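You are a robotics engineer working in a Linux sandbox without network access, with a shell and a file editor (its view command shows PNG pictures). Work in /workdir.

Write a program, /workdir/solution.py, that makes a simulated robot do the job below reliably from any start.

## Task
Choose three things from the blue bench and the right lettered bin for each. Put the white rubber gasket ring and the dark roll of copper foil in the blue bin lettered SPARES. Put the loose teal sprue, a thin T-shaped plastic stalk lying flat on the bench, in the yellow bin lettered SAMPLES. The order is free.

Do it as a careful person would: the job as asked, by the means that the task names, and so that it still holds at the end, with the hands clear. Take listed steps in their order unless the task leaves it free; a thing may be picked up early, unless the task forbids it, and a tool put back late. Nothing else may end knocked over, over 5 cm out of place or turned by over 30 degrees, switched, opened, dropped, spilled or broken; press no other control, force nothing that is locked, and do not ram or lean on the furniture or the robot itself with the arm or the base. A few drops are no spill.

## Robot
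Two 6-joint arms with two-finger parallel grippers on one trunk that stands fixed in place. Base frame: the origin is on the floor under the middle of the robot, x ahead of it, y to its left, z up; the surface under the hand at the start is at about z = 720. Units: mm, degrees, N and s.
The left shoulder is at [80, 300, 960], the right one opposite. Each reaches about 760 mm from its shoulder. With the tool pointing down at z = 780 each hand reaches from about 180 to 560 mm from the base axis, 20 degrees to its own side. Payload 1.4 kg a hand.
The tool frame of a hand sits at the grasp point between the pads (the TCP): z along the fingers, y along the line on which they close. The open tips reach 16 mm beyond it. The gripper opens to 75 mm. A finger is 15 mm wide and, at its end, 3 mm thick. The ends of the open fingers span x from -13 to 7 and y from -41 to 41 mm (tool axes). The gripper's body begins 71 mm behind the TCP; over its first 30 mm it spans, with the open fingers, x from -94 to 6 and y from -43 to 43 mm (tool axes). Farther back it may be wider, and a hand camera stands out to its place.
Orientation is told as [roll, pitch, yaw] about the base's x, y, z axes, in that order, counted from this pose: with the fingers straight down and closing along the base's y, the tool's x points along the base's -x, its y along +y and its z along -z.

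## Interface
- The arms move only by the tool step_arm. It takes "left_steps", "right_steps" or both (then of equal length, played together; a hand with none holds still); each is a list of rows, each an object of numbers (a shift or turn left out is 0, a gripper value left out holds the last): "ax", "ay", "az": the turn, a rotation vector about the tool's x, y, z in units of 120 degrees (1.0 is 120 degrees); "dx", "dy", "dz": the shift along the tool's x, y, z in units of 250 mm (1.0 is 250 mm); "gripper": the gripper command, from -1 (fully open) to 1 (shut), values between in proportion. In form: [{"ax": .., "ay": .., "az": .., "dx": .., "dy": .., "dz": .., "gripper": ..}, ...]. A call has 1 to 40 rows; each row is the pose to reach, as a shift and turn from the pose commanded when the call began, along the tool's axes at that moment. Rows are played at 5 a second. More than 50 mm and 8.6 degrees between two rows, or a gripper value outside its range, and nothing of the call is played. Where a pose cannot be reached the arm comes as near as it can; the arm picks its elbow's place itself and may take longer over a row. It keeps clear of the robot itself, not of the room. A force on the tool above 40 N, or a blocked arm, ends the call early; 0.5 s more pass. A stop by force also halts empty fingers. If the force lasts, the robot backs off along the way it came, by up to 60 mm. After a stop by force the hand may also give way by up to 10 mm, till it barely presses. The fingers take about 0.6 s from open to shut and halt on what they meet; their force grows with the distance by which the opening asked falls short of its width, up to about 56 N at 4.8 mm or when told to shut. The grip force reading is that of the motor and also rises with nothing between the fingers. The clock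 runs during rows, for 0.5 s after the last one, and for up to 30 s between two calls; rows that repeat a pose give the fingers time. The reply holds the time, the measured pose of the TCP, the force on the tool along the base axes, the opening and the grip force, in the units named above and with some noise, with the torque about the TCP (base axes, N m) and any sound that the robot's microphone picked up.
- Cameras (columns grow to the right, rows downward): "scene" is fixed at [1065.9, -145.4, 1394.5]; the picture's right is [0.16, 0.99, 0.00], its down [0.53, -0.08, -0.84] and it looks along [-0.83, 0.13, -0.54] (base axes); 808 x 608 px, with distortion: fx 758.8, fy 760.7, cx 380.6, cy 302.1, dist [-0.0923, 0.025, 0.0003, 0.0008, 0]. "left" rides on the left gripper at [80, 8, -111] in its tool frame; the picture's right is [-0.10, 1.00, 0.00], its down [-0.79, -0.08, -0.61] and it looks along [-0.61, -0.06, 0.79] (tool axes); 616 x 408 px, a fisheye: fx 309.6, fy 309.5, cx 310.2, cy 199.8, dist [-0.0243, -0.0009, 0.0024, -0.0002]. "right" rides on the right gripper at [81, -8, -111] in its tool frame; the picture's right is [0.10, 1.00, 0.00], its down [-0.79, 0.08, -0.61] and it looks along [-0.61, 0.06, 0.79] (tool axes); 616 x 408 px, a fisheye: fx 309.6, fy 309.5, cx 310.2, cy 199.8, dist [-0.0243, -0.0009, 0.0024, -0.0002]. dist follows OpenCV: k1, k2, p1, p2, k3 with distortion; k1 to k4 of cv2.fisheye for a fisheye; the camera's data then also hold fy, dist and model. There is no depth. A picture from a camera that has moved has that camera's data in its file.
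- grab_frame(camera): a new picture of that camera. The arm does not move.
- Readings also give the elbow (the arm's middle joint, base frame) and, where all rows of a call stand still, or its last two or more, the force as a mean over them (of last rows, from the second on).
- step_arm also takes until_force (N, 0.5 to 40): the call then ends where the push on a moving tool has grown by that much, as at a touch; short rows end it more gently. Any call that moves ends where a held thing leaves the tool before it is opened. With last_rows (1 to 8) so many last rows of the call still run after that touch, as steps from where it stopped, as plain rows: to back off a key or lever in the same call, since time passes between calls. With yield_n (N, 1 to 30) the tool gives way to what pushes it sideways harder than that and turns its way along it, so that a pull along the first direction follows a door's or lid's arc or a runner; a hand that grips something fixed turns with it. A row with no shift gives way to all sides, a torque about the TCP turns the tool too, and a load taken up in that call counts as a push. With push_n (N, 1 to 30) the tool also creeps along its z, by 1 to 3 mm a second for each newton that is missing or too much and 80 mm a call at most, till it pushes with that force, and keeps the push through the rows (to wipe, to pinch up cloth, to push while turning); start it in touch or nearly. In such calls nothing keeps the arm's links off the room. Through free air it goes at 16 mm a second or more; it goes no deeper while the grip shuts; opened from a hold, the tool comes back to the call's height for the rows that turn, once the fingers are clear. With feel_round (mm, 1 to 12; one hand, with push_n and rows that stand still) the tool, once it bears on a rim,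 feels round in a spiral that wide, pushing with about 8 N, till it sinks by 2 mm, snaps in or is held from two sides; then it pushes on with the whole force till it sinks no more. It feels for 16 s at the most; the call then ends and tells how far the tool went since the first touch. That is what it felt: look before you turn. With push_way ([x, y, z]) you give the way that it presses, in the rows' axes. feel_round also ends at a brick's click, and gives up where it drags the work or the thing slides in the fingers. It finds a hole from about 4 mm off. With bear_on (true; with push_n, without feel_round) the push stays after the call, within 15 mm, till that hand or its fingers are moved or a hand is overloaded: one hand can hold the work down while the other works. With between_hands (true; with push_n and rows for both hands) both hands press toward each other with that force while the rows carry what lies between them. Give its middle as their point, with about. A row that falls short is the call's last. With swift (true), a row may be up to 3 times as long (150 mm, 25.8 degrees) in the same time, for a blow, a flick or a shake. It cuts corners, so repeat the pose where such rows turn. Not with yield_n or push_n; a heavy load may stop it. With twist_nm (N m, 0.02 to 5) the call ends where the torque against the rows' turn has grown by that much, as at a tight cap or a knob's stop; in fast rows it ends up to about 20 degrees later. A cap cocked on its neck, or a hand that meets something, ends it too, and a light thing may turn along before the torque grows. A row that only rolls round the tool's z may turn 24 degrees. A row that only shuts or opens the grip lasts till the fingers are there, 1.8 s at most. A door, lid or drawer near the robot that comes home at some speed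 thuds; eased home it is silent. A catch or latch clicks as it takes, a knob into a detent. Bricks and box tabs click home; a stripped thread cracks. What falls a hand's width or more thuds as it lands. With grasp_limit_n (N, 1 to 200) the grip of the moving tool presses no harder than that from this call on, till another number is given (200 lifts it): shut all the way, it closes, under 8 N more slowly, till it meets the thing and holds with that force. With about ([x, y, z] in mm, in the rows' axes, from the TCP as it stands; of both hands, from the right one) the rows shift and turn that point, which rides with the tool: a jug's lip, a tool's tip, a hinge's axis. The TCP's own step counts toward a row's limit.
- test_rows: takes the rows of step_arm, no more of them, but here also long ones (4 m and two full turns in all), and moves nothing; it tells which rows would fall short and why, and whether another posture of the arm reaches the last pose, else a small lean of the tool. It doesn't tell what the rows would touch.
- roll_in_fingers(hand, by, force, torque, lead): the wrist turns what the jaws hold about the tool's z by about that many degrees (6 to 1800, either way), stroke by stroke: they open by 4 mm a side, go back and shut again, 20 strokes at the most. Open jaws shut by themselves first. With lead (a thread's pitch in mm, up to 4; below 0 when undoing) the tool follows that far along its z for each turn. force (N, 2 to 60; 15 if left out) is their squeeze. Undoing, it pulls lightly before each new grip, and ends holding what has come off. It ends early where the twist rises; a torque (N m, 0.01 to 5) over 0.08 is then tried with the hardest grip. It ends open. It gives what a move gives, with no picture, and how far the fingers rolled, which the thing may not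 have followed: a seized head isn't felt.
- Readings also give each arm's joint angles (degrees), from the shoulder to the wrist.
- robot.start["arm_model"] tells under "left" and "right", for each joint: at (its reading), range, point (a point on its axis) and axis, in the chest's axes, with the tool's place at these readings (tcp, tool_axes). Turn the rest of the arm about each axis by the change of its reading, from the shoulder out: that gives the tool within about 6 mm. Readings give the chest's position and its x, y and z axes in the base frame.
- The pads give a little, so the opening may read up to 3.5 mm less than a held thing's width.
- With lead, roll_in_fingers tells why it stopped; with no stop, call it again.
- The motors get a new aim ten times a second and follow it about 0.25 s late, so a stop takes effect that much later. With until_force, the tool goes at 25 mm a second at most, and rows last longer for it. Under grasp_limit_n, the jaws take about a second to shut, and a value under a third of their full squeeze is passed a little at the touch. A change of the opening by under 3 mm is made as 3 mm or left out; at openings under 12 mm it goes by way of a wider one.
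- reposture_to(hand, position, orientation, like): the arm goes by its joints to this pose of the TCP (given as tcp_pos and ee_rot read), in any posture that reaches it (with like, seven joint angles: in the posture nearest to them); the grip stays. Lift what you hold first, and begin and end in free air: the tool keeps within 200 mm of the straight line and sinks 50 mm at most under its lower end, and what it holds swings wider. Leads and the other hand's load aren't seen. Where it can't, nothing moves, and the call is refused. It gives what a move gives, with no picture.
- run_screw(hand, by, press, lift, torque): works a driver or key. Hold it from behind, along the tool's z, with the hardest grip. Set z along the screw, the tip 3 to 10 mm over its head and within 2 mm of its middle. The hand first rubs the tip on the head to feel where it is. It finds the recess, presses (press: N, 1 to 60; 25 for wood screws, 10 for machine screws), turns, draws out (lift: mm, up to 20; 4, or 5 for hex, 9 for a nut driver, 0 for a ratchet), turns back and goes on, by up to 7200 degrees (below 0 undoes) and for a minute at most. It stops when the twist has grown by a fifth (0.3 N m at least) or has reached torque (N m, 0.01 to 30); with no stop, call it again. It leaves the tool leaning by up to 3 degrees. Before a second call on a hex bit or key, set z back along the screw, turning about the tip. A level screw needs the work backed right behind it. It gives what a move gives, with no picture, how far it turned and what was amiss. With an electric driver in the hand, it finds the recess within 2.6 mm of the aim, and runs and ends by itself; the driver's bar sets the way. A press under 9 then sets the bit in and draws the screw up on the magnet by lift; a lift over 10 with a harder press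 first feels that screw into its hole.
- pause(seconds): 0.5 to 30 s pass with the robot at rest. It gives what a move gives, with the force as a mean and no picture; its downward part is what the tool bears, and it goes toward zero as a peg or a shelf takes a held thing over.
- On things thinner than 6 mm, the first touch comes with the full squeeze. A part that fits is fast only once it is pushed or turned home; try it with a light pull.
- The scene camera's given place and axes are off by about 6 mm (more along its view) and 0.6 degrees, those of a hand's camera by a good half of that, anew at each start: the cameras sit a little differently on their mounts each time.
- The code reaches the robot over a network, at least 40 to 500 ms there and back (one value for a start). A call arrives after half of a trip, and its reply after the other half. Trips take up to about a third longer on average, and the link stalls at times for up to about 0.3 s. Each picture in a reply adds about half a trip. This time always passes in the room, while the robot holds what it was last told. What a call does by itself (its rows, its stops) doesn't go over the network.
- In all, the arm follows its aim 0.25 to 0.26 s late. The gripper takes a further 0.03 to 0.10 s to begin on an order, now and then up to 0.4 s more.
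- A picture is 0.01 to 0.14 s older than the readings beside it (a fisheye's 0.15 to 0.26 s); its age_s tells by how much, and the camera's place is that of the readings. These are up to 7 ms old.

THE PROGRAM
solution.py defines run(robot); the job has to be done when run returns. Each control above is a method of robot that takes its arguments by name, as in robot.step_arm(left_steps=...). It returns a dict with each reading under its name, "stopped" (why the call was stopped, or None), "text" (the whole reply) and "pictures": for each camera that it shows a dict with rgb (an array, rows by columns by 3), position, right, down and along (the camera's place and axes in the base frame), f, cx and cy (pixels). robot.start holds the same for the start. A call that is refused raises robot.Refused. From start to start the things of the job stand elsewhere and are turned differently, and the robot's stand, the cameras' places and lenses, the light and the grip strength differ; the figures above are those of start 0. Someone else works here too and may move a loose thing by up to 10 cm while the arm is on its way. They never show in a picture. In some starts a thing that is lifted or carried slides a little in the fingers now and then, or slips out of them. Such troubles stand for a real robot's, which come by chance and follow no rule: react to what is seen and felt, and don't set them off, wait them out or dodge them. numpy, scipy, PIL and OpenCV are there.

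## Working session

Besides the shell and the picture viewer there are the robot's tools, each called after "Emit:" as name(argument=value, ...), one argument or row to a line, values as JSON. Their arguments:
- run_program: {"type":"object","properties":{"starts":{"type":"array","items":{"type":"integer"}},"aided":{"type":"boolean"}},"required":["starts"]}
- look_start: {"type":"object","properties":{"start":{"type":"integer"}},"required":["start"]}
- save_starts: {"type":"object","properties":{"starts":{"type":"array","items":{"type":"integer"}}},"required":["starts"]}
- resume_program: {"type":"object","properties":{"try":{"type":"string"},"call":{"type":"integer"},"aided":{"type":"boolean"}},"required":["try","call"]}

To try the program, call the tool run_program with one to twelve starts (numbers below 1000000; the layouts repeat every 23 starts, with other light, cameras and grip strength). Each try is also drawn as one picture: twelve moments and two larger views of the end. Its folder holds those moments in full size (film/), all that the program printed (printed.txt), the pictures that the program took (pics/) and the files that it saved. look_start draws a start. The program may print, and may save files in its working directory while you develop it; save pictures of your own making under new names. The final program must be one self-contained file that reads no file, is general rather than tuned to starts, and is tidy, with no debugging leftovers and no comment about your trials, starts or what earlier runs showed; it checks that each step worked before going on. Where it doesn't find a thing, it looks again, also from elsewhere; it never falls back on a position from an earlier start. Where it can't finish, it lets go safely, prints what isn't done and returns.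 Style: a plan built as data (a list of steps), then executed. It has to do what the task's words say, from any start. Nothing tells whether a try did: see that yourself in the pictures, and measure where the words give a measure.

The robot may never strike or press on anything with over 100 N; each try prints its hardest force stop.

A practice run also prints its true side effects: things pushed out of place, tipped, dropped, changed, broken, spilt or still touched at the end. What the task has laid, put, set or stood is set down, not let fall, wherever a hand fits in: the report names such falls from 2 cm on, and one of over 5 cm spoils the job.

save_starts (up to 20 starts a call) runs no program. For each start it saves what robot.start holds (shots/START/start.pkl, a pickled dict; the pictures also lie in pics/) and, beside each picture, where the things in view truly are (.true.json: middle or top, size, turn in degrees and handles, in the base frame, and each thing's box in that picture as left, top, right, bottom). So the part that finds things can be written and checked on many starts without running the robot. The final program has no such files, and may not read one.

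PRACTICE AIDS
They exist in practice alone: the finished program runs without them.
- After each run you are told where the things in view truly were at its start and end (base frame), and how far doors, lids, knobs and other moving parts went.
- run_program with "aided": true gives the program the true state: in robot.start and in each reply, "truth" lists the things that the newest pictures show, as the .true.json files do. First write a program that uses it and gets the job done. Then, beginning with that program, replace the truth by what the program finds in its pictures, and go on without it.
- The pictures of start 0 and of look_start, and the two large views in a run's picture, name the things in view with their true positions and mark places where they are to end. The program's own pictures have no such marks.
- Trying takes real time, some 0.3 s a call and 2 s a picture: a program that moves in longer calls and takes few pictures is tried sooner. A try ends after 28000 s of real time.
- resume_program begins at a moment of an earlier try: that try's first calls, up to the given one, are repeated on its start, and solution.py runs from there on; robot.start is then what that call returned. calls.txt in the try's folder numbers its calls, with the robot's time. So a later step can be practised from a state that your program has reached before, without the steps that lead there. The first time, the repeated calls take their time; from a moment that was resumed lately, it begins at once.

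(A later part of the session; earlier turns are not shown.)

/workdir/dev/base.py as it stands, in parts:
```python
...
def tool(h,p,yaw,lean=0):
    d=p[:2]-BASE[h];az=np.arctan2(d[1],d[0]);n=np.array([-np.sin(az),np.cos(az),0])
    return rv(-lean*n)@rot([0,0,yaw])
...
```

Emit:
run_program(
  starts=[100,101,102,103,104,105,106,107,108,109,110,111],
  aided=true,
)

```text
start 100: the program ran to its end; ended at 39 s after 33 calls; force stops 0; side effects: none; picture: runs/004_start100/film.png
truly, at the start (base frame, mm): gasket ring middle [405.0, 365.0, 723.0]; spares bin middle [487.0, 194.0, 782.0], turned 94.0 degrees; roll of copper foil middle [534.0, 8.0, 762.0], turned 100.0 degrees; plastic sprue middle [389.0, -67.0, 723.0], turned -90.0 degrees; sample bin middle [483.0, -215.0, 782.0], turned -84.0 degrees; gasket pick middle [657.0, -252.0, 728.0], turned -86.0 degrees; gasket tray middle [715.0, -480.0, 731.0], turned -90.0 degrees; white rag middle [645.0, -38.0, 724.0], its own corners [[658.0, 44.0, 728.0], [702.0, -101.0, 722.0], [618.0, -110.0, 724.0], [583.0, 12.0, 723.0]], 91% lying open
truly, at the end (base frame, mm): gasket ring middle [405.0, 365.0, 723.0]; spares bin middle [487.0, 194.0, 782.0], turned 94.0 degrees; roll of copper foil middle [534.0, 8.0, 762.0], turned 100.0 degrees; plastic sprue middle [389.0, -67.0, 723.0], turned -90.0 degrees; sample bin middle [483.0, -215.0, 782.0], turned -84.0 degrees; gasket pick middle [657.0, -252.0, 728.0], turned -86.0 degrees; white rag middle [645.0, -38.0, 724.0], its own corners [[658.0, 44.0, 728.0], [702.0, -101.0, 722.0], [618.0, -110.0, 724.0], [583.0, 12.0, 723.0]], 91% lying open; gasket tray middle [715.0, -480.0, 731.0], turned -90.0 degrees; power switch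 of the foil press middle [834.0, -395.0, 785.0], turned to 90.0 degrees (shut 0.0, open 90.0)
truly, parts that move: heated die of the foil press slides from 0 (shut) to 56 (open) mm: -0 at the start, -0 to -0 on the way, -0 at the end; power switch of the foil press turns from 0 (shut) to 90 (open) degrees: 90 at the start, 90 to 90 on the way, 90 at the end

start 101: the program ran to its end; ended at 58 s after 33 calls; force stops 0; side effects: none; picture: runs/004_start101/film.png
truly, at the start (base frame, mm): gasket ring middle [355.0, 365.0, 723.0]; spares bin middle [555.0, 224.0, 782.0], turned 160.0 degrees; roll of copper foil middle [457.0, 19.0, 762.0], turned 52.0 degrees; plastic sprue middle [339.0, -67.0, 723.0], turned -90.0 degrees; sample bin middle [405.0, -236.0, 782.0], turned 64.0 degrees; gasket pick middle [607.0, -252.0, 728.0], turned -86.0 degrees; gasket tray middle [665.0, -480.0, 731.0], turned -90.0 degrees; white rag middle [595.0, -38.0, 724.0], its own corners [[608.0, 44.0, 728.0], [652.0, -101.0, 722.0], [568.0, -110.0, 724.0], [533.0, 12.0, 723.0]], 91% lying open; power switch of the foil press middle [784.0, -395.0, 785.0], turned to 90.0 degrees (shut 0.0, open 90.0); heat switch of the foil press middle [784.0, -465.0, 785.0], turned to 90.0 degrees (shut 0.0, open 90.0)
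truly, at the end (base frame, mm): gasket ring middle [355.0, 365.0, 723.0]; spares bin middle [555.0, 224.0, 782.0], turned 160.0 degrees; roll of copper foil middle [457.0, 19.0, 762.0], turned 52.0 degrees; plastic sprue middle [339.0, -67.0, 723.0], turned -90.0 degrees; sample bin middle [405.0, -236.0, 782.0], turned 64.0 degrees; gasket pick middle [607.0, -252.0, 728.0], turned -86.0 degrees; white rag middle [595.0, -38.0, 724.0], its own corners [[608.0, 44.0, 728.0], [652.0, -101.0, 722.0], [568.0, -110.0, 724.0], [533.0, 12.0, 723.0]], 91% lying open; gasket tray middle [665.0, -480.0, 731.0], turned -90.0 degrees
truly, parts that move: power switch of the foil press turns from 0 (shut) to 90 (open) degrees: 90 at the start, 90 to 90 on the way, 90 at the end; heat switch of the foil press turns from 0 (shut) to 90 (open) degrees: 90 at the start, 90 to 90 on the way, 90 at the end; heated die of the foil press slides from 0 (shut) to 56 (open) mm: -0 at the start, -0 to -0 on the way, -0 at the end

start 102: the program ran to its end; ended at 54 s after 33 calls; force stops 0; side effects: none; picture: runs/004_start102/film.png
truly, at the start (base frame, mm): gasket ring middle [405.0, 365.0, 723.0]; spares bin middle [464.0, 162.0, 782.0], turned -83.0 degrees; roll of copper foil middle [432.0, 6.0, 762.0], turned 79.0 degrees; plastic sprue middle [389.0, -67.0, 723.0], turned -90.0 degrees; sample bin middle [459.0, -232.0, 782.0], turned 90.0 degrees; gasket pick middle [657.0, -252.0, 728.0], turned -86.0 degrees; white rag middle [645.0, -38.0, 724.0], its own corners [[658.0, 44.0, 728.0], [702.0, -101.0, 722.0], [618.0, -110.0, 724.0], [583.0, 12.0, 723.0]], 91% lying open; gasket tray middle [715.0, -480.0, 731.0], turned -90.0 degrees
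truly, at the end (base frame, mm): gasket ring middle [405.0, 365.0, 723.0]; spares bin middle [464.0, 162.0, 782.0], turned -83.0 degrees; roll of copper foil middle [432.0, 6.0, 762.0], turned 79.0 degrees; plastic sprue middle [389.0, -67.0, 723.0], turned -90.0 degrees; sample bin middle [459.0, -232.0, 782.0], turned 90.0 degrees; gasket pick middle [657.0, -252.0, 728.0], turned -86.0 degrees; white rag middle [645.0, -38.0, 724.0], its own corners [[658.0, 44.0, 728.0], [702.0, -101.0, 722.0], [618.0, -110.0, 724.0], [583.0, 12.0, 723.0]], 91% lying open; gasket tray middle [715.0, -480.0, 731.0], turned -90.0 degrees; power switch of the foil press middle [834.0, -395.0, 785.0], turned to 90.0 degrees (shut 0.0, open 90.0)
truly, parts that move: heated die of the foil press slides from 0 (shut) to 56 (open) mm: -0 at the start, -0 to -0 on the way, -0 at the end; power switch of the foil press turns from 0 (shut) to 90 (open) degrees: 90 at the start, 90 to 90 on the way, 90 at the end

start 103: the program ran to its end; ended at 46 s after 33 calls; force stops 0; side effects: none; picture: runs/004_start103/film.png
truly, at the start (base frame, mm): gasket ring middle [405.0, 315.0, 723.0]; spares bin middle [476.0, 103.0, 782.0], turned 96.0 degrees; roll of copper foil middle [537.0, -38.0, 762.0], turned 161.0 degrees; plastic sprue middle [389.0, -117.0, 723.0], turned -90.0 degrees; sample bin middle [497.0, -358.0, 782.0], turned -20.0 degrees; gasket pick middle [657.0, -302.0, 728.0], turned -86.0 degrees; white rag middle [645.0, -88.0, 724.0], its own corners [[658.0, -6.0, 728.0], [702.0, -151.0, 722.0], [618.0, -160.0, 724.0], [583.0, -38.0, 723.0]], 91% lying open; gasket tray middle [715.0, -530.0, 731.0], turned -90.0 degrees
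truly, at the end (base frame, mm): gasket ring middle [405.0, 315.0, 723.0]; spares bin middle [476.0, 103.0, 782.0], turned 96.0 degrees; roll of copper foil middle [537.0, -38.0, 762.0], turned 161.0 degrees; plastic sprue middle [389.0, -117.0, 723.0], turned -90.0 degrees; sample bin middle [497.0, -358.0, 782.0], turned -20.0 degrees; gasket pick middle [657.0, -302.0, 728.0], turned -86.0 degrees; gasket tray middle [715.0, -530.0, 731.0], turned -90.0 degrees; white rag middle [645.0, -88.0, 724.0], its own corners [[658.0, -6.0, 728.0], [702.0, -151.0, 722.0], [618.0, -160.0, 724.0], [583.0, -38.0, 723.0]], 91% lying open; power switch of the foil press middle [834.0, -445.0, 785.0], turned to 90.0 degrees (shut 0.0, open 90.0); heat switch of the foil press middle [834.0, -515.0, 785.0], turned to 90.0 degrees (shut 0.0, open 90.0); dwell switch of the foil press middle [834.0, -585.0, 785.0], turned to 0.0 degrees (shut 0.0, open 90.0)
truly, parts that move: heated die of the foil press slides from 0 (shut) to 56 (open) mm: -0 at the start, -0 to -0 on the way, -0 at the end; power switch of the foil press turns from 0 (shut) to 90 (open) degrees: 90 at the start, 90 to 90 on the way, 90 at the end; heat switch of the foil press turns from 0 (shut) to 90 (open) degrees: 90 at the start, 90 to 90 on the way, 90 at the end; dwell switch of the foil press turns from 0 (shut) to 90 (open) degrees: 0 at the start, 0 to 0 on the way, 0 at the end

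start 104: the program ran to its end; ended at 55 s after 33 calls; force stops 0; side effects: none; picture: runs/004_start104/film.png
truly, at the start (base frame, mm): gasket ring middle [455.0, 415.0, 723.0]; spares bin middle [500.0, 245.0, 782.0], turned 72.0 degrees; roll of copper foil middle [563.0, -16.0, 762.0], turned 93.0 degrees; plastic sprue middle [439.0, -17.0, 723.0], turned -90.0 degrees; sample bin middle [467.0, -261.0, 782.0], turned -172.0 degrees; gasket pick middle [707.0, -202.0, 728.0], turned -86.0 degrees; gasket tray middle [765.0, -430.0, 731.0], turned -90.0 degrees
truly, at the end (base frame, mm): gasket ring middle [455.0, 415.0, 723.0]; spares bin middle [500.0, 245.0, 782.0], turned 72.0 degrees; roll of copper foil middle [563.0, -16.0, 762.0], turned 93.0 degrees; plastic sprue middle [439.0, -17.0, 723.0], turned -90.0 degrees; sample bin middle [467.0, -261.0, 782.0], turned -172.0 degrees; gasket pick middle [707.0, -202.0, 728.0], turned -86.0 degrees; gasket tray middle [765.0, -430.0, 731.0], turned -90.0 degrees; white rag middle [695.0, 12.0, 724.0], its own corners [[708.0, 94.0, 728.0], [752.0, -51.0, 722.0], [668.0, -60.0, 724.0], [633.0, 62.0, 723.0]], 91% lying open; power switch of the foil press middle [884.0, -345.0, 785.0], turned to 90.0 degrees (shut 0.0, open 90.0)
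truly, parts that move: power switch of the foil press turns from 0 (shut) to 90 (open) degrees: 90 at the start, 90 to 90 on the way, 90 at the end

start 105: the program ran to its end; ended at 43 s after 33 calls; force stops 0; side effects: none; picture: runs/004_start105/film.png
truly, at the start (base frame, mm): gasket ring middle [405.0, 315.0, 723.0]; spares bin middle [526.0, 181.0, 782.0], turned -174.0 degrees; roll of copper foil middle [506.0, -95.0, 762.0], turned 19.0 degrees; plastic sprue middle [389.0, -117.0, 723.0], turned -90.0 degrees; sample bin middle [478.0, -277.0, 782.0], turned -79.0 degrees; gasket pick middle [657.0, -302.0, 728.0], turned -86.0 degrees; white rag middle [645.0, -88.0, 724.0], its own corners [[658.0, -6.0, 728.0], [702.0, -151.0, 722.0], [618.0, -160.0, 724.0], [583.0, -38.0, 723.0]], 91% lying open; gasket tray middle [715.0, -530.0, 731.0], turned -90.0 degrees
truly, at the end (base frame, mm): gasket ring middle [405.0, 315.0, 723.0]; spares bin middle [526.0, 181.0, 782.0], turned -174.0 degrees; roll of copper foil middle [506.0, -95.0, 762.0], turned 19.0 degrees; plastic sprue middle [389.0, -117.0, 723.0], turned -90.0 degrees; sample bin middle [478.0, -277.0, 782.0], turned -79.0 degrees; gasket pick middle [657.0, -302.0, 728.0], turned -86.0 degrees; white rag middle [645.0, -88.0, 724.0], its own corners [[658.0, -6.0, 728.0], [702.0, -151.0, 722.0], [618.0, -160.0, 724.0], [583.0, -38.0, 723.0]], 91% lying open; gasket tray middle [715.0, -530.0, 731.0], turned -90.0 degrees; power switch of the foil press middle [834.0, -445.0, 785.0], turned to 90.0 degrees (shut 0.0, open 90.0); heat switch of the foil press middle [834.0, -515.0, 785.0], turned to 90.0 degrees (shut 0.0, open 90.0)
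truly, parts that move: heated die of the foil press slides from 0 (shut) to 56 (open) mm: -0 at the start, -0 to -0 on the way, -0 at the end; power switch of the foil press turns from 0 (shut) to 90 (open) degrees: 90 at the start, 90 to 90 on the way, 90 at the end; heat switch of the foil press turns from 0 (shut) to 90 (open) degrees: 90 at the start, 90 to 90 on the way, 90 at the end

start 106: the program ran to its end; ended at 42 s after 33 calls; force stops 0; side effects: none; picture: runs/004_start106/film.png
truly, at the start (base frame, mm): gasket ring middle [405.0, 315.0, 723.0]; spares bin middle [565.0, 170.0, 782.0], turned 76.0 degrees; roll of copper foil middle [527.0, -70.0, 762.0], turned 165.0 degrees; plastic sprue middle [389.0, -117.0, 723.0], turned -90.0 degrees; sample bin middle [446.0, -326.0, 782.0], turned -70.0 degrees; gasket pick middle [657.0, -302.0, 728.0], turned -86.0 degrees; white rag middle [645.0, -88.0, 724.0], its own corners [[658.0, -6.0, 728.0], [702.0, -151.0, 722.0], [618.0, -160.0, 724.0], [583.0, -38.0, 723.0]], 91% lying open; gasket tray middle [715.0, -530.0, 731.0], turned -90.0 degrees
truly, at the end (base frame, mm): gasket ring middle [405.0, 315.0, 723.0]; spares bin middle [565.0, 170.0, 782.0], turned 76.0 degrees; roll of copper foil middle [527.0, -70.0, 762.0], turned 165.0 degrees; plastic sprue middle [389.0, -117.0, 723.0], turned -90.0 degrees; sample bin middle [446.0, -326.0, 782.0], turned -70.0 degrees; gasket pick middle [657.0, -302.0, 728.0], turned -86.0 degrees; white rag middle [645.0, -88.0, 724.0], its own corners [[658.0, -6.0, 728.0], [702.0, -151.0, 722.0], [618.0, -160.0, 724.0], [583.0, -38.0, 723.0]], 91% lying open; gasket tray middle [715.0, -530.0, 731.0], turned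 -90.0 degrees; power switch of the foil press middle [834.0, -445.0, 785.0], turned to 90.0 degrees (shut 0.0, open 90.0); heat switch of the foil press middle [834.0, -515.0, 785.0], turned to 90.0 degrees (shut 0.0, open 90.0)
truly, parts that move: heated die of the foil press slides from 0 (shut) to 56 (open) mm: -0 at the start, -0 to -0 on the way, -0 at the end; power switch of the foil press turns from 0 (shut) to 90 (open) degrees: 90 at the start, 90 to 90 on the way, 90 at the end; heat switch of the foil press turns from 0 (shut) to 90 (open) degrees: 90 at the start, 90 to 90 on the way, 90 at the end

start 107: the program ran to its end; ended at 43 s after 33 calls; force stops 0; side effects: none; picture: runs/004_start107/film.png
truly, at the start (base frame, mm): gasket ring middle [405.0, 365.0, 723.0]; spares bin middle [461.0, 241.0, 782.0], turned -98.0 degrees; roll of copper foil middle [526.0, 1.0, 762.0], turned -45.0 degrees; plastic sprue middle [389.0, -67.0, 723.0], turned -90.0 degrees; sample bin middle [417.0, -246.0, 782.0], turned -174.0 degrees; gasket pick middle [657.0, -252.0, 728.0], turned -86.0 degrees; white rag middle [645.0, -38.0, 724.0], its own corners [[658.0, 44.0, 728.0], [702.0, -101.0, 722.0], [618.0, -110.0, 724.0], [583.0, 12.0, 723.0]], 91% lying open; gasket tray middle [715.0, -480.0, 731.0], turned -90.0 degrees
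truly, at the end (base frame, mm): gasket ring middle [405.0, 365.0, 723.0]; spares bin middle [461.0, 241.0, 782.0], turned -98.0 degrees; roll of copper foil middle [526.0, 1.0, 762.0], turned -45.0 degrees; plastic sprue middle [389.0, -67.0, 723.0], turned -90.0 degrees; sample bin middle [417.0, -246.0, 782.0], turned -174.0 degrees; gasket pick middle [657.0, -252.0, 728.0], turned -86.0 degrees; white rag middle [645.0, -38.0, 724.0], its own corners [[658.0, 44.0, 728.0], [702.0, -101.0, 722.0], [618.0, -110.0, 724.0], [583.0, 12.0, 723.0]], 91% lying open; gasket tray middle [715.0, -480.0, 731.0], turned -90.0 degrees

start 108: the program ran to its end; ended at 49 s after 33 calls; force stops 0; side effects: none; picture: runs/004_start108/film.png
truly, at the start (base frame, mm): gasket ring middle [405.0, 315.0, 723.0]; spares bin middle [517.0, 186.0, 782.0], turned -179.0 degrees; roll of copper foil middle [530.0, -111.0, 762.0], turned 77.0 degrees; plastic sprue middle [389.0, -117.0, 723.0], turned -90.0 degrees; sample bin middle [499.0, -279.0, 782.0], turned -91.0 degrees; gasket pick middle [657.0, -302.0, 728.0], turned -86.0 degrees; white rag middle [645.0, -88.0, 724.0], its own corners [[658.0, -6.0, 728.0], [702.0, -151.0, 722.0], [618.0, -160.0, 724.0], [583.0, -38.0, 723.0]], 91% lying open; gasket tray middle [715.0, -530.0, 731.0], turned -90.0 degrees
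truly, at the end (base frame, mm): gasket ring middle [405.0, 315.0, 723.0]; spares bin middle [517.0, 186.0, 782.0], turned -179.0 degrees; roll of copper foil middle [530.0, -111.0, 762.0], turned 77.0 degrees; plastic sprue middle [389.0, -117.0, 723.0], turned -90.0 degrees; sample bin middle [499.0, -279.0, 782.0], turned -91.0 degrees; gasket pick middle [657.0, -302.0, 728.0], turned -86.0 degrees; white rag middle [645.0, -88.0, 724.0], its own corners [[658.0, -6.0, 728.0], [702.0, -151.0, 722.0], [618.0, -160.0, 724.0], [583.0, -38.0, 723.0]], 91% lying open; gasket tray middle [715.0, -530.0, 731.0], turned -90.0 degrees; power switch of the foil press middle [834.0, -445.0, 785.0], turned to 90.0 degrees (shut 0.0, open 90.0); heat switch of the foil press middle [834.0, -515.0, 785.0], turned to 90.0 degrees (shut 0.0, open 90.0)
truly, parts that move: heated die of the foil press slides from 0 (shut) to 56 (open) mm: -0 at the start, -0 to -0 on the way, -0 at the end; power switch of the foil press turns from 0 (shut) to 90 (open) degrees: 90 at the start, 90 to 90 on the way, 90 at the end; heat switch of the foil press turns from 0 (shut) to 90 (open) degrees: 90 at the start, 90 to 90 on the way, 90 at the end

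start 109: the program ran to its end; ended at 45 s after 33 calls; force stops 0; side effects: none; picture: runs/004_start109/film.png
truly, at the start (base frame, mm): gasket ring middle [405.0, 365.0, 723.0]; spares bin middle [534.0, 198.0, 782.0], turned -56.0 degrees; roll of copper foil middle [507.0, 9.0, 762.0], turned -60.0 degrees; plastic sprue middle [389.0, -67.0, 723.0], turned -90.0 degrees; sample bin middle [464.0, -337.0, 782.0], turned -123.0 degrees; gasket pick middle [657.0, -252.0, 728.0], turned -86.0 degrees; gasket tray middle [715.0, -480.0, 731.0], turned -90.0 degrees; white rag middle [645.0, -38.0, 724.0], its own corners [[658.0, 44.0, 728.0], [702.0, -101.0, 722.0], [618.0, -110.0, 724.0], [583.0, 12.0, 723.0]], 91% lying open
truly, at the end (base frame, mm): gasket ring middle [405.0, 365.0, 723.0]; spares bin middle [534.0, 198.0, 782.0], turned -56.0 degrees; roll of copper foil middle [507.0, 9.0, 762.0], turned -60.0 degrees; plastic sprue middle [389.0, -67.0, 723.0], turned -90.0 degrees; sample bin middle [464.0, -337.0, 782.0], turned -123.0 degrees; gasket pick middle [657.0, -252.0, 728.0], turned -86.0 degrees; gasket tray middle [715.0, -480.0, 731.0], turned -90.0 degrees; white rag middle [645.0, -38.0, 724.0], its own corners [[658.0, 44.0, 728.0], [702.0, -101.0, 722.0], [618.0, -110.0, 724.0], [583.0, 12.0, 723.0]], 91% lying open; power switch of the foil press middle [834.0, -395.0, 785.0], turned to 90.0 degrees (shut 0.0, open 90.0)
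truly, parts that move: heated die of the foil press slides from 0 (shut) to 56 (open) mm: -0 at the start, -0 to -0 on the way, -0 at the end; power switch of the foil press turns from 0 (shut) to 90 (open) degrees: 90 at the start, 90 to 90 on the way, 90 at the end; heat switch of the foil press turns from 0 (shut) to 90 (open) degrees: 90 at the start, 90 to 90 on the way, 90 at the end; dwell switch of the foil press turns from 0 (shut) to 90 (open) degrees: 0 at the start, 0 to 0 on the way, 0 at the end

start 110: the program ran to its end; ended at 40 s after 32 calls; force stops 0; side effects: none; picture: runs/004_start110/film.png
truly, at the start (base frame, mm): gasket ring middle [28.0, 545.0, 723.0]; spares bin middle [288.0, 580.0, 782.0], turned 44.0 degrees; roll of copper foil middle [310.0, 327.0, 762.0], turned -59.0 degrees; plastic sprue middle [323.0, 228.0, 723.0], turned -45.0 degrees; sample bin middle [508.0, 105.0, 782.0], turned 48.0 degrees; white rag middle [483.0, 429.0, 724.0], its own corners [[434.0, 497.0, 728.0], [567.0, 425.0, 722.0], [515.0, 359.0, 724.0], [403.0, 421.0, 723.0]], 91% lying open; gasket pick middle [643.0, 286.0, 728.0], turned -41.0 degrees; heated die of the foil press middle [560.0, 684.0, 977.0], slid to -0.0 (shut 0.0, open 56.0)
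truly, at the end (base frame, mm): gasket ring middle [28.0, 545.0, 723.0]; spares bin middle [288.0, 580.0, 782.0], turned 44.0 degrees; roll of copper foil middle [310.0, 327.0, 762.0], turned -59.0 degrees; plastic sprue middle [323.0, 228.0, 723.0], turned -45.0 degrees; sample bin middle [508.0, 105.0, 782.0], turned 48.0 degrees; gasket pick middle [643.0, 286.0, 728.0], turned -41.0 degrees; white rag middle [483.0, 429.0, 724.0], its own corners [[434.0, 497.0, 728.0], [567.0, 425.0, 722.0], [515.0, 359.0, 724.0], [403.0, 421.0, 723.0]], 91% lying open; gasket tray middle [845.0, 166.0, 731.0], turned -45.0 degrees
truly, parts that move: heated die of the foil press slides from 0 (shut) to 56 (open) mm: -0 at the start, -0 to -0 on the way, -0 at the end

start 111: the program ran to its end; ended at 45 s after 33 calls; force stops 0; side effects: none; picture: runs/004_start111/film.png
truly, at the start (base frame, mm): gasket ring middle [355.0, 365.0, 723.0]; spares bin middle [551.0, 255.0, 782.0], turned 162.0 degrees; roll of copper foil middle [463.0, -7.0, 762.0], turned 74.0 degrees; plastic sprue middle [339.0, -67.0, 723.0], turned -90.0 degrees; sample bin middle [464.0, -289.0, 782.0], turned 0.0 degrees; gasket pick middle [607.0, -252.0, 728.0], turned -86.0 degrees; gasket tray middle [665.0, -480.0, 731.0], turned -90.0 degrees; white rag middle [595.0, -38.0, 724.0], its own corners [[608.0, 44.0, 728.0], [652.0, -101.0, 722.0], [568.0, -110.0, 724.0], [533.0, 12.0, 723.0]], 91% lying open; power switch of the foil press middle [784.0, -395.0, 785.0], turned to 90.0 degrees (shut 0.0, open 90.0); heat switch of the foil press middle [784.0, -465.0, 785.0], turned to 90.0 degrees (shut 0.0, open 90.0)
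truly, at the end (base frame, mm): gasket ring middle [355.0, 365.0, 723.0]; spares bin middle [551.0, 255.0, 782.0], turned 162.0 degrees; roll of copper foil middle [463.0, -7.0, 762.0], turned 74.0 degrees; plastic sprue middle [339.0, -67.0, 723.0], turned -90.0 degrees; sample bin middle [464.0, -289.0, 782.0], turned 0.0 degrees; gasket pick middle [607.0, -252.0, 728.0], turned -86.0 degrees; gasket tray middle [665.0, -480.0, 731.0], turned -90.0 degrees; white rag middle [595.0, -38.0, 724.0], its own corners [[608.0, 44.0, 728.0], [652.0, -101.0, 722.0], [568.0, -110.0, 724.0], [533.0, 12.0, 723.0]], 91% lying open; power switch of the foil press middle [784.0, -395.0, 785.0], turned to 90.0 degrees (shut 0.0, open 90.0); dwell switch of the foil press middle [784.0, -535.0, 785.0], turned to 0.0 degrees (shut 0.0, open 90.0)
truly, parts that move: power switch of the foil press turns from 0 (shut) to 90 (open) degrees: 90 at the start, 90 to 90 on the way, 90 at the end; heat switch of the foil press turns from 0 (shut) to 90 (open) degrees: 90 at the start, 90 to 90 on the way, 90 at the end; heated die of the foil press slides from 0 (shut) to 56 (open) mm: -0 at the start, -0 to -0 on the way, -0 at the end; dwell switch of the foil press turns from 0 (shut) to 90 (open) degrees: 0 at the start, 0 to 0 on the way, 0 at the end
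```

```bash
cd /workdir; cat > dev/reg.py <<'E'
import cv2, numpy as np, itertools
from scipy.optimize import least_squares
from scipy.spatial.transform import Rotation
BENCH=720.
DOWN=np.diag([-1.,1,-1])
def turn(v): return Rotation.from_rotvec(v).as_matrix()
def read_pose(r,h): return np.array(r[h+'_tcp_pos'],float),Rotation.from_euler('xyz',r[h+'_ee_rot'],degrees=True).as_matrix()@DOWN
def corners(lo,hi): return np.array(list(itertools.product(*zip(lo,hi))),float)
def hand_parts(w):
    parts=[corners((-94,-43,-101),(6,43,-64))]
    for s in (-1,1):
        a=s*w/2
        parts.append(np.r_[corners((-11,a,16),(5,a+3*s,16)),corners((-50,a,-50),(7,a+23*s,-50))])
        parts.append(corners((-94,a-s*min(w/2+10,45),-66),(7,a+23*s,-50)))
    return parts
class Grid:
    def __init__(s,lo,hi,step):
        s.lo=np.array(lo,float);s.step=step
        s.xy=np.stack(np.meshgrid(np.arange(lo[0],hi[0],step),np.arange(lo[1],hi[1],step)),-1).astype(np.float32)
    def at(s,z): return np.dstack([s.xy,np.full(s.xy.shape[:2],z,np.float32)])
    def point(s,col,row): return s.lo+s.step*np.array([col,row])
MAP=Grid((-120,-780),(820,900),1.5)
class View:
    def __init__(s,name,p,reading):
        s.name=name;s.rgb=p['rgb']
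        u,_,vt=np.linalg.svd(np.array([p['right'],p['down'],p['along']],float).T)
        s.pos0,s.R0=np.array(p['position'],float),u@vt
        s.pos,s.R=s.pos0,s.R0
        s.f=np.array([p['f'],p['fy']]);s.c=np.array([p['cx'],p['cy']]);s.k=np.array(p['dist'],float);s.fish=p['model']=='fisheye'
        H,W=s.rgb.shape[:2]
        s.free=np.zeros((H,W),np.uint8);s.free[3:-3,3:-3]=1
        if s.fish:
            s.tcp,s.tool=read_pose(reading,name);s.width=reading[name+'_gripper_width']
            v,u=np.mgrid[:H,:W]
            s.free[np.hypot(u-s.c[0],v-s.c[1])>1.0*s.f[0]]=0
            for part in hand_parts(s.width): s.free[s.outline(part@s.tool.T+s.tcp,9)>0]=0
        f=s.rgb.astype(np.float32)
        s.paint=(f[...,2]-f[...,0])/(f[...,2]+f[...,0]+20)
        s.pattern=np.dstack([s.paint,0.35*np.log(f[...,2]+20)])
    def outline(s,P,grow=0):
        t=np.linspace(0,1,7)[:,None,None,None]
        uv=s.project((P[:,None]*t+P[None]*(1-t)).reshape(-1,3))
        m=np.zeros(s.free.shape,np.uint8)
        hull=cv2.convexHull(np.clip(uv,-3000,3000).astype(np.int32))
        cv2.fillConvexPoly(m,hull,1)
        if grow: cv2.polylines(m,[hull],True,1,2*grow)
        return m
    def project(s,P):
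        P=np.asarray(P);Q=(P-s.pos.astype(P.dtype))@s.R.astype(P.dtype)
        x,y,z=Q[...,0],Q[...,1],Q[...,2];k=s.k.tolist()
        if s.fish:
            r=np.hypot(x,y)+1e-6;t=np.arctan2(r,z);t2=t*t
            m=t*(1+t2*(k[0]+t2*(k[1]+t2*(k[2]+t2*k[3]))))/r
            x,y=x*m,y*m
        else:
            z=np.maximum(z,1);x=x/z;y=y/z;r2=np.minimum(x*x+y*y,1.5)
            m=1+r2*(k[0]+r2*(k[1]+r2*k[4]))
            x,y=x*m+2*k[2]*x*y+k[3]*(r2+2*x*x),y*m+k[2]*(r2+2*y*y)+2*k[3]*x*y
        return np.stack([x*float(s.f[0])+float(s.c[0]),y*float(s.f[1])+float(s.c[1])],-1)
    def sample(s,img,uv):
        uv=uv.astype(np.float32)
        return cv2.remap(img,uv,None,cv2.INTER_LINEAR)
    def blur(s,P):
        d=np.asarray(P)-s.pos
        return (d*d).sum(-1)/np.abs(d[...,2])/s.f[0]
    def flatten(s):
        P=MAP.at(BENCH);uv=s.project(P)
        s.flat=s.sample(s.pattern,uv)
        s.flat-=cv2.GaussianBlur(s.flat,(0,0),12)*np.float32([0,1])
        ok=(s.sample(getattr(s,'bare',s.free),uv)>0)&(s.blur(P)<4.5)
        s.flat_ok=cv2.erode(ok.astype(np.uint8),np.ones((2*HALF+1,)*2,np.uint8),borderValue=0)>0
        paint=s.flat[...,0]
        s.spots=[]
        strength=cv2.cornerMinEigenVal(cv2.GaussianBlur(np.ascontiguousarray(paint),(0,0),1.5),2*HALF-5)
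        blue=cv2.blur((paint>0.3).astype(np.float32),(2*HALF+1,)*2)
        good=s.flat_ok&(blue>0.08)&(strength>1e-5)
        n=10
        H,W=good.shape;H-=H%n;W-=W%n
        g=(strength*good)[:H,:W].reshape(H//n,n,W//n,n).transpose(0,2,1,3).reshape(H//n,W//n,-1)
        for i,j in zip(*np.nonzero(g.max(-1))):
            k=g[i,j].argmax();s.spots.append((i*n+k//n,j*n+k%n))
HALF=13
def match(a,b,reach):
    """rays (in camera axes) of the same bench spots in views a and b"""
    out=[];m=int(reach/MAP.step);H,W=a.flat_ok.shape
    for r,c in a.spots:
        r0,r1,c0,c1=max(r-m,HALF),min(r+m,H-HALF-1),max(c-m,HALF),min(c+m,W-HALF-1)
        ok=b.flat_ok[r0:r1+1,c0:c1+1]
        if ok.mean()<0.15: continue
        S=cv2.matchTemplate(b.flat[r0-HALF:r1+HALF+1,c0-HALF:c1+HALF+1],a.flat[r-HALF:r+HALF+1,c-HALF:c+HALF+1],cv2.TM_CCOEFF_NORMED)
        i,j=np.unravel_index(np.argmax(S*ok),S.shape)
        if not(0<i<S.shape[0]-1 and 0<j<S.shape[1]-1) or S[i,j]<0.72 or not ok[i,j]: continue
        n=S[i-1:i+2,j-1:j+2]
        if n.max()>n[1,1]: continue
        g=np.array([n[1,2]-n[1,0],n[2,1]-n[0,1]])/2
        xy=(n[2,2]+n[0,0]-n[0,2]-n[2,0])/4
        Hs=-np.array([[n[1,2]+n[1,0]-2*n[1,1],xy],[xy,n[2,1]+n[0,1]-2*n[1,1]]])
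        if np.linalg.eigvalsh(Hs)[0]<0.004: continue
        d=np.linalg.solve(Hs,g)
        out.append(np.r_[MAP.point(c,r),BENCH,MAP.point(c0+j+d[0],r0+i+d[1]),BENCH])
    out=np.array(out).reshape(-1,6)
    A,B=out[:,:3],out[:,3:]
    return (A-a.pos)@a.R,(B-b.pos)@b.R,0.4+0.3*np.hypot(a.blur(A),b.blur(B))
def on_plane(pos,R,rays,z=BENCH):
    d=rays@R.T
    return pos+d*((z-pos[2])/np.minimum(d[:,2:],-1e-3))
def unit(v): return v/np.linalg.norm(v,axis=-1,keepdims=True)
def adjust(views,links):
    """moves the views so that linked rays meet on the bench"""
    def poses(x): return {v:(v.pos0+d[:3],turn(d[3:])@v.R0) for v,d in zip(views,x.reshape(-1,6))}
    def misses(x):
        P=poses(x);get=lambda v:P.get(v,(v.pos,v.R))
        return np.concatenate([(on_plane(*get(a),ra)-on_plane(*get(b),rb))[:,:2]/s[:,None] for a,b,ra,rb,s in links]+[np.zeros((0,2))])
    sig=np.concatenate([[4,4,4,.05,.05,.05] if v.fish else [3,3,3,.005,.005,.005] for v in views])
    x=np.concatenate([np.r_[v.pos-v.pos0,Rotation.from_matrix(v.R@v.R0.T).as_rotvec()] for v in views])
    for scale in (6,3,2,1.3,1,1):
        e=misses(x);w=0.5/(1+(e*e).sum(1,keepdims=True)/scale**2)
        res=lambda x:np.r_[(misses(x)*w).ravel(),x/sig]
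        r=res(x);J=np.array([(res(x+d*1e-3)-r)*1e3 for d in np.diag(sig)]).T
        x=x-sig*np.linalg.solve(J.T@J,J.T@r)
    for v,(p,R) in poses(x).items(): v.pos,v.R=p,R
    e=np.linalg.norm(misses(x),axis=1)
    cov=np.linalg.inv(J.T@J)
    return e,np.sqrt(np.diag(cov))*sig
def register(v,keys):
    v.flatten()
    links=[(v,k,*match(v,k,50)) for k in keys]
    rays=unit(np.concatenate([l[2] for l in links]));P=np.concatenate([on_plane(l[1].pos,l[1].R,l[3]) for l in links])
    if len(P)<6: return None
    want=unit(P-v.pos);tol=0.008+4/np.linalg.norm(P-v.pos,axis=1)
    rng=np.random.default_rng(0);best=np.zeros(len(P),bool)
    for _ in range(400):
        i=rng.choice(len(P),2,replace=False)
        u,_,vt=np.linalg.svd(want[i].T@rays[i]+0.0005*v.R);R=u@vt
        if np.trace(R@v.R0.T)<1+2*np.cos(0.2): continue
        ok=np.linalg.norm(rays@R.T-want,axis=1)<tol
        if ok.sum()>best.sum(): best,bR=ok,R
    if best.sum()<6: return None
    v.R=bR;adjust([v],links)
    v.flatten()
    links=[(v,k,*match(v,k,9)) for k in keys]
    e,sd=adjust([v],links)
    return len(P),best.sum(),len(e),(e<1.5).sum(),np.round(np.median(e),2),np.round(sd[:3],1),np.round(np.degrees(sd[3:]),2)
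def bundle(views):
    for v in views: v.flatten()
    links=[(a,b,*match(a,b,9)) for a,b in itertools.combinations(views[::-1],2)]
    e,sd=adjust(views,links)
    for v in views: v.flatten()
    return len(e),(e<1.5).sum(),np.median(e)
def load(path):
    import pickle
    L=pickle.load(open(path,'rb'));T={}
    V=[]
    for w,r,rd in L:
        for t in r.get('truth',[]): T[t['name']]=t
        if w=='grab':
            for n,p in r['pictures'].items(): V.append(View(n,p,rd))
    return V,T
def delta(v):
    dR=v.R@v.R0.T
    tcp=v.pos+dR@(v.tcp-v.pos0)-v.tcp if v.fish else 0*v.pos
    return f"{v.name:5s} cam {np.round(v.pos-v.pos0,1)} tcp {np.round(tcp,1)} rot {np.round(np.degrees(Rotation.from_matrix(dR).as_rotvec()),1)}"
if __name__=='__main__':
    import sys,time,pickle
    sys.path.insert(0,'dev')
    for s in sys.argv[1:]:
        V,T=load(f'runs/004_start{s}/log.pkl');t0=time.time()
        keys=[V[2]];V[2].flatten()
        for k in (3,4,0,1,5):
            r=register(V[k],keys);print(' ',delta(V[k]),r)
            if r: keys.append(V[k])
        print(bundle(keys),time.time()-t0)
        for v in keys: print(' ',delta(v))
        for v in V[7:]:
            r=register(v,keys);print(' ',delta(v),r)
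E
python3 dev/reg.py 100 103
```

```text
Still running in the background as job /tmp/bash_jobs.1000/3593224dd15f (pid 1598).
```

```bash
cd /workdir; top -bn1 | head -15; cat /tmp/bash_jobs.1000/3593224dd15f/stdout; kill -INT 1598; pkill -INT -f dev/reg.py; sleep 2; cat /tmp/bash_jobs.1000/3593224dd15f/stderr | tail -20; cat /tmp/bash_jobs.1000/3593224dd15f/stdout
```

```text
top - 07:01:48 up 39 min,  0 users,  load average: 1.48, 1.05, 0.61
Tasks: 83 total, 3 running, 80 sleep, 0 d-sleep, 0 stopped, 0 zombie
%Cpu(s): 48.8 us,  4.7 sy,  0.0 ni, 46.5 id,  0.0 wa,  0.0 hi,  0.0 si,  0.0 st 
MiB Mem :   3984.7 total,   3088.7 free,    592.5 used,    522.2 buff/cache     
MiB Swap:      0.0 total,      0.0 free,      0.0 used.   3392.2 avail Mem 

  PID USER      PR  NI    VIRT    RES    SHR S  %CPU  %MEM     TIME+ COMMAND
 1601 agent     20   0  781396 315860  58212 R  98.1   7.7  10:20.35 python3.13
    1 root      10 -10   62232  11592   9304 S   0.0   0.3   0:15.60 process_a+
    2 root      20   0       0      0      0 S   0.0   0.0   0:00.01 kthreadd
    3 root      20   0       0      0      0 S   0.0   0.0   0:00.00 pool_work+
    4 root       0 -20       0      0      0 I   0.0   0.0   0:00.00 kworker/R+
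    5 root       0 -20       0      0      0 I   0.0   0.0   0:00.00 kworker/R+
    6 root       0 -20       0      0      0 I   0.0   0.0   0:00.00 kworker/R+
    7 root       0 -20       0      0      0 I   0.0   0.0   0:00.00 kworker/R+
Traceback (most recent call last):
  File "/workdir/dev/reg.py", line 175, in <module>
    r=register(v,keys);print(' ',delta(v),r)
  File "/workdir/dev/reg.py", line 127, in register
    links=[(v,k,*match(v,k,50)) for k in keys]
                 ~~~~~^^^^^^^^
  File "/workdir/dev/reg.py", line 90, in match
    S=cv2.matchTemplate(b.flat[r0-HALF:r1+HALF+1,c0-HALF:c1+HALF+1],a.flat[r-HALF:r+HALF+1,c-HALF:c+HALF+1],cv2.TM_CCOEFF_NORMED)
KeyboardInterrupt
  left  cam [-5.5  1.   5.2] tcp [-1.7 -1.6  8.6] rot [-1.9 -1.8  0.8] (200, np.int64(176), 188, np.int64(101), np.float64(0.95), array([2.6, 2.7, 1.8]), array([0.23, 0.34, 0.16]))
  right cam [-12.    6.9  -0. ] tcp [-7.6  7.6  3.3] rot [ 1.3 -1.9 -1.4] (506, np.int64(413), 392, np.int64(292), np.float64(0.51), array([1.6, 1.2, 1.1]), array([0.1 , 0.22, 0.07]))
  left  cam [-4.   4.9  2.8] tcp [0.8 5.8 6.7] rot [-0.  -2.6  0.6] (621, np.int64(502), 577, np.int64(399), np.float64(1.01), array([1.5, 1.3, 1.2]), array([0.14, 0.18, 0.09]))
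  right cam [-6.9  1.6  0.5] tcp [-3.1 -0.6  3.6] rot [-0.3 -2.1 -1.1] (961, np.int64(774), 851, np.int64(690), np.float64(0.47), array([1.1, 0.9, 0.7]), array([0.07, 0.15, 0.04]))
  left  cam [-2.5 10.8 -1.1] tcp [ 0.5 14.7  2.7] rot [ 1.9 -1.8  0.4] (532, np.int64(460), 493, np.int64(301), np.float64(1.23), array([1.3, 2.5, 2.5]), array([0.28, 0.22, 0.15]))
(2492, np.int64(1857), np.float64(0.48780041177321865)) 185.5365505218506
  scene cam [ 3.1 -1.2 -0.8] tcp [0. 0. 0.] rot [-0.  -0.2  0.3]
  left  cam [-2.2 -6.5 -0.3] tcp [ 3.6 -8.1  4.3] rot [-1.7 -2.7  1.2]
  right cam [-2.9  4.5 -2.9] tcp [2.1 5.4 0.9] rot [ 1.2 -2.3 -1.1]
  left  cam [ 0.5 -0.8 -0.2] tcp [6.4 0.8 4.6] rot [ 0.  -3.2  1. ]
  right cam [ 0.8 -0.7 -2. ] tcp [ 5.7 -2.6  2. ] rot [-0.3 -2.7 -0.9]
  left  cam [-1.6  5.6 -2.1] tcp [ 2.  10.   2.3] rot [ 1.9 -2.4  0.9]
  left  cam [ 1.   0.3 -1.4] tcp [6.6 2.3 3.1] rot [-0.  -3.1  1.4] (762, np.int64(565), 628, np.int64(459), np.float64(0.78), array([0.8, 0.7, 0.8]), array([0.11, 0.15, 0.08]))
  left  cam [ 0.5 -4.9 -1. ] tcp [ 6.  -4.7  3.3] rot [-0.8 -2.9  1.2] (771, np.int64(660), 701, np.int64(527), np.float64(0.76), array([0.7, 0.8, 0.3]), array([0.09, 0.12, 0.05]))
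  left  cam [-1.7 -7.3 -2.1] tcp [ 4.  -8.8  2.2] rot [-1.6 -2.5  1.2] (629, np.int64(530), 593, np.int64(432), np.float64(0.66), array([1.4, 1.1, 1.1]), array([0.22, 0.26, 0.1 ]))
  right cam [-0.5  4.4 -5.3] tcp [ 4.   5.  -1.8] rot [ 1.2 -2.3 -1.2] (952, np.int64(682), 740, np.int64(553), np.float64(0.57), array([1. , 0.5, 0.6]), array([0.06, 0.19, 0.05]))
  right cam [-0.8  2.2 -4.7] tcp [ 4.2  1.8 -1. ] rot [ 0.4 -2.5 -0.7] (921, np.int64(845), 890, np.int64(747), np.float64(0.47), array([0.6, 0.6, 0.2]), array([0.06, 0.1 , 0.03]))
  left  cam [-7.2  5.3  0.6] tcp [-8.5  8.5 -1.1] rot [ 2.9  0.3 -1.8] (436, np.int64(414), 410, np.int64(344), np.float64(0.39), array([0.9, 1.2, 1.1]), array([0.1 , 0.13, 0.08]))
  right cam [-15.8   3.7   7.7] tcp [-14.4  14.5  12.1] rot [ 4.  -1.6  2.6] (330, np.int64(223), 408, np.int64(244), np.float64(1.09), array([2.2, 1. , 1.6]), array([0.08, 0.3 , 0.08]))
  left  cam [-8.1  3.2  4.2] tcp [-11.5   2.6   1.7] rot [ 1.2  1.9 -2.1] (643, np.int64(523), 679, np.int64(500), np.float64(0.58), array([1.2, 0.9, 1.4]), array([0.11, 0.15, 0.07]))
  right cam [-15.7   2.4   5.5] tcp [-8.6  8.  11.2] rot [ 0.8 -3.8  2.8] (837, np.int64(647), 821, np.int64(487), np.float64(1.12), array([1.7, 1.1, 1. ]), array([0.1 , 0.24, 0.06]))
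  left  cam [-12.6  -0.1   3.3] tcp [-13.6  -3.9   0.8] rot [-1.   1.6 -2.1] (814, np.int64(774), 803, np.int64(637), np.float64(0.33), array([0.8, 1.5, 1.6]), array([0.15, 0.13, 0.1 ]))
(3223, np.int64(2551), np.float64(0.42827219963180174)) 155.8643515110016
  scene cam [-0.1 -1.3 -0.9] tcp [0. 0. 0.] rot [-0.  -0.5  0.5]
  left  cam [ 6.5  3.1 -1.9] tcp [ 5.9  6.7 -3.1] rot [ 2.7  0.  -1.4]
  right cam [-4.8  2.6  2.8] tcp [-1.9 13.7  8.5] rot [ 3.9 -2.5  2.9]
  left  cam [3.6 0.7 1.2] tcp [ 0.9  0.5 -0.8] rot [ 1.1  1.5 -1.7]
  right cam [-4.8 -1.9  2.2] tcp [4.2 4.9 9.5] rot [ 1.  -4.9  3.3]
  left  cam [-0.4 -2.3  1.1] tcp [-1.3 -6.1 -1.3] rot [-1.1  1.4 -1.8]
  left  cam [ 7.3  1.5 -0.8] tcp [ 3.4  2.1 -2.7] rot [ 0.9  1.1 -1.4] (658, np.int64(617), 584, np.int64(460), np.float64(0.59), array([0.8, 1.7, 1.2]), array([0.31, 0.17, 0.09]))
  left  cam [ 5.2  4.6 -1.5] tcp [ 3.9  7.8 -2.3] rot [ 2.7  0.7 -1.4] (1466, np.int64(1357), 1316, np.int64(1065), np.float64(0.4), array([0.4, 0.5, 0.2]), array([0.05, 0.07, 0.03]))
  left  cam [ 9.4  4.1 -0.5] tcp [ 8.   8.1 -3. ] rot [ 2.8  0.1 -1.3] (662, np.int64(546), 594, np.int64(530), np.float64(0.34), array([0.7, 0.8, 0.4]), array([0.09, 0.12, 0.04]))
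  right cam [-6.3  1.3  4.2] tcp [-1.9 12.1  9.1] rot [ 3.5 -2.8  3.1] (898, np.int64(698), 840, np.int64(668), np.float64(0.45), array([0.9, 0.5, 0.6]), array([0.07, 0.18, 0.06]))
```

```bash
cd /workdir; cat > dev/t4.py <<'E'
import sys,time; sys.path.insert(0,'dev')
from reg import *
V,T=load('runs/004_start100/log.pkl')
t=time.time();V[2].flatten();V[3].flatten();print('flatten',time.time()-t,len(V[2].spots),len(V[3].spots), cv2.getNumThreads())
a=V[2].flat
for name,im in [('2ch',a),('1ch',np.ascontiguousarray(a[...,0]))]:
  for cp in (0,1):
    for m in (33,6):
        t=time.time()
        for i in range(50):
            A=im[500-13-m:500+14+m,300-13-m:300+14+m];B=im[500-13:500+14,300-13:300+14]
            if cp: A=A.copy();B=B.copy()
            cv2.matchTemplate(A,B,cv2.TM_CCOEFF_NORMED)
        print(name,cp,m,(time.time()-t)/50*1000,'ms')
E
timeout 100 python3 dev/t4.py
```

```text
flatten 0.5806820392608643 1078 972 2
2ch 0 33 7.263240814208984 ms
2ch 0 6 2.9816102981567383 ms
2ch 1 33 7.140207290649414 ms
2ch 1 6 2.9575681686401367 ms
1ch 0 33 0.3517627716064453 ms
1ch 0 6 1.7961883544921875 ms
1ch 1 33 0.2218151092529297 ms
1ch 1 6 1.6393423080444336 ms
```

```bash
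cd /workdir; sed -i 's/^V,T=/cv2.setNumThreads(0)\nV,T=/' dev/t4.py; timeout 100 python3 dev/t4.py;  sed -i 's/^V,T=/cv2.ipp.setUseIPP(False)\nV,T=/' dev/t4.py; timeout 100 python3 dev/t4.py
```

```text
flatten 0.4670889377593994 1078 972 1
2ch 0 33 7.331295013427734 ms
2ch 0 6 2.967209815979004 ms
2ch 1 33 7.297558784484863 ms
2ch 1 6 3.1591224670410156 ms
1ch 0 33 0.18030643463134766 ms
1ch 0 6 1.7136240005493164 ms
1ch 1 33 0.20290374755859375 ms
1ch 1 6 1.661667823791504 ms
flatten 0.3481714725494385 1078 972 1
2ch 0 33 0.5550050735473633 ms
2ch 0 6 0.10443687438964844 ms
2ch 1 33 0.5339860916137695 ms
2ch 1 6 0.09135723114013672 ms
1ch 0 33 0.24926185607910156 ms
1ch 0 6 0.03948211669921875 ms
1ch 1 33 0.22905349731445312 ms
1ch 1 6 0.048813819885253906 ms
```

```bash
cd /workdir; sed -i 's/^BENCH=720\./cv2.ipp.setUseIPP(False)\nBENCH=720./; s/        n=10$/        n=14/' dev/reg.py
cat > dev/t5.py <<'E'
import sys,time,pickle; sys.path.insert(0,'dev')
from reg import *
cv2.setNumThreads(0)
for s in map(int,sys.argv[1:]):
    V,T=load(f'runs/004_start{s}/log.pkl');t0=time.time()
    keys=[V[2]];V[2].flatten()
    for k in [3,4,0,1,5]+list(range(6,len(V))):
        r=register(V[k],keys[:6])
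        if r: keys.append(V[k])
        else: print(s,k,'fail')
        if k==5: bundle(keys)
    print(s,bundle(keys),time.time()-t0,flush=True)
    pickle.dump([(v.pos,v.R,v in keys) for v in V],open(f'runs/004_start{s}/poses.pkl','wb'))
E
(timeout 560 python3 dev/t5.py 100 101 102 103 104 105 & timeout 560 python3 dev/t5.py 106 107 108 109 110 111; wait)
```

```text
100 (5116, np.int64(3881), np.float64(0.44078526701704623)) 27.110556602478027
106 (6753, np.int64(5255), np.float64(0.5272965093889261)) 27.356983423233032
107 (4447, np.int64(3423), np.float64(0.44856889380775156)) 21.205909967422485
101 (8133, np.int64(6477), np.float64(0.3491501489869238)) 23.99511456489563
108 (4718, np.int64(3583), np.float64(0.5536826237652535)) 21.807901859283447
102 (4251, np.int64(3153), np.float64(0.4963963021919442)) 23.218725204467773
109 (5059, np.int64(3814), np.float64(0.5647081879575685)) 24.469762802124023
103 (6026, np.int64(4868), np.float64(0.3598871004786799)) 24.466959714889526
110 (3941, np.int64(2967), np.float64(0.5644078059842078)) 23.7558274269104
104 (3964, np.int64(3020), np.float64(0.5620607977536879)) 22.653188228607178
111 (5594, np.int64(4474), np.float64(0.36291822422701103)) 28.399460792541504
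105 (6837, np.int64(5480), np.float64(0.38371489277887055)) 30.62800884246826
```

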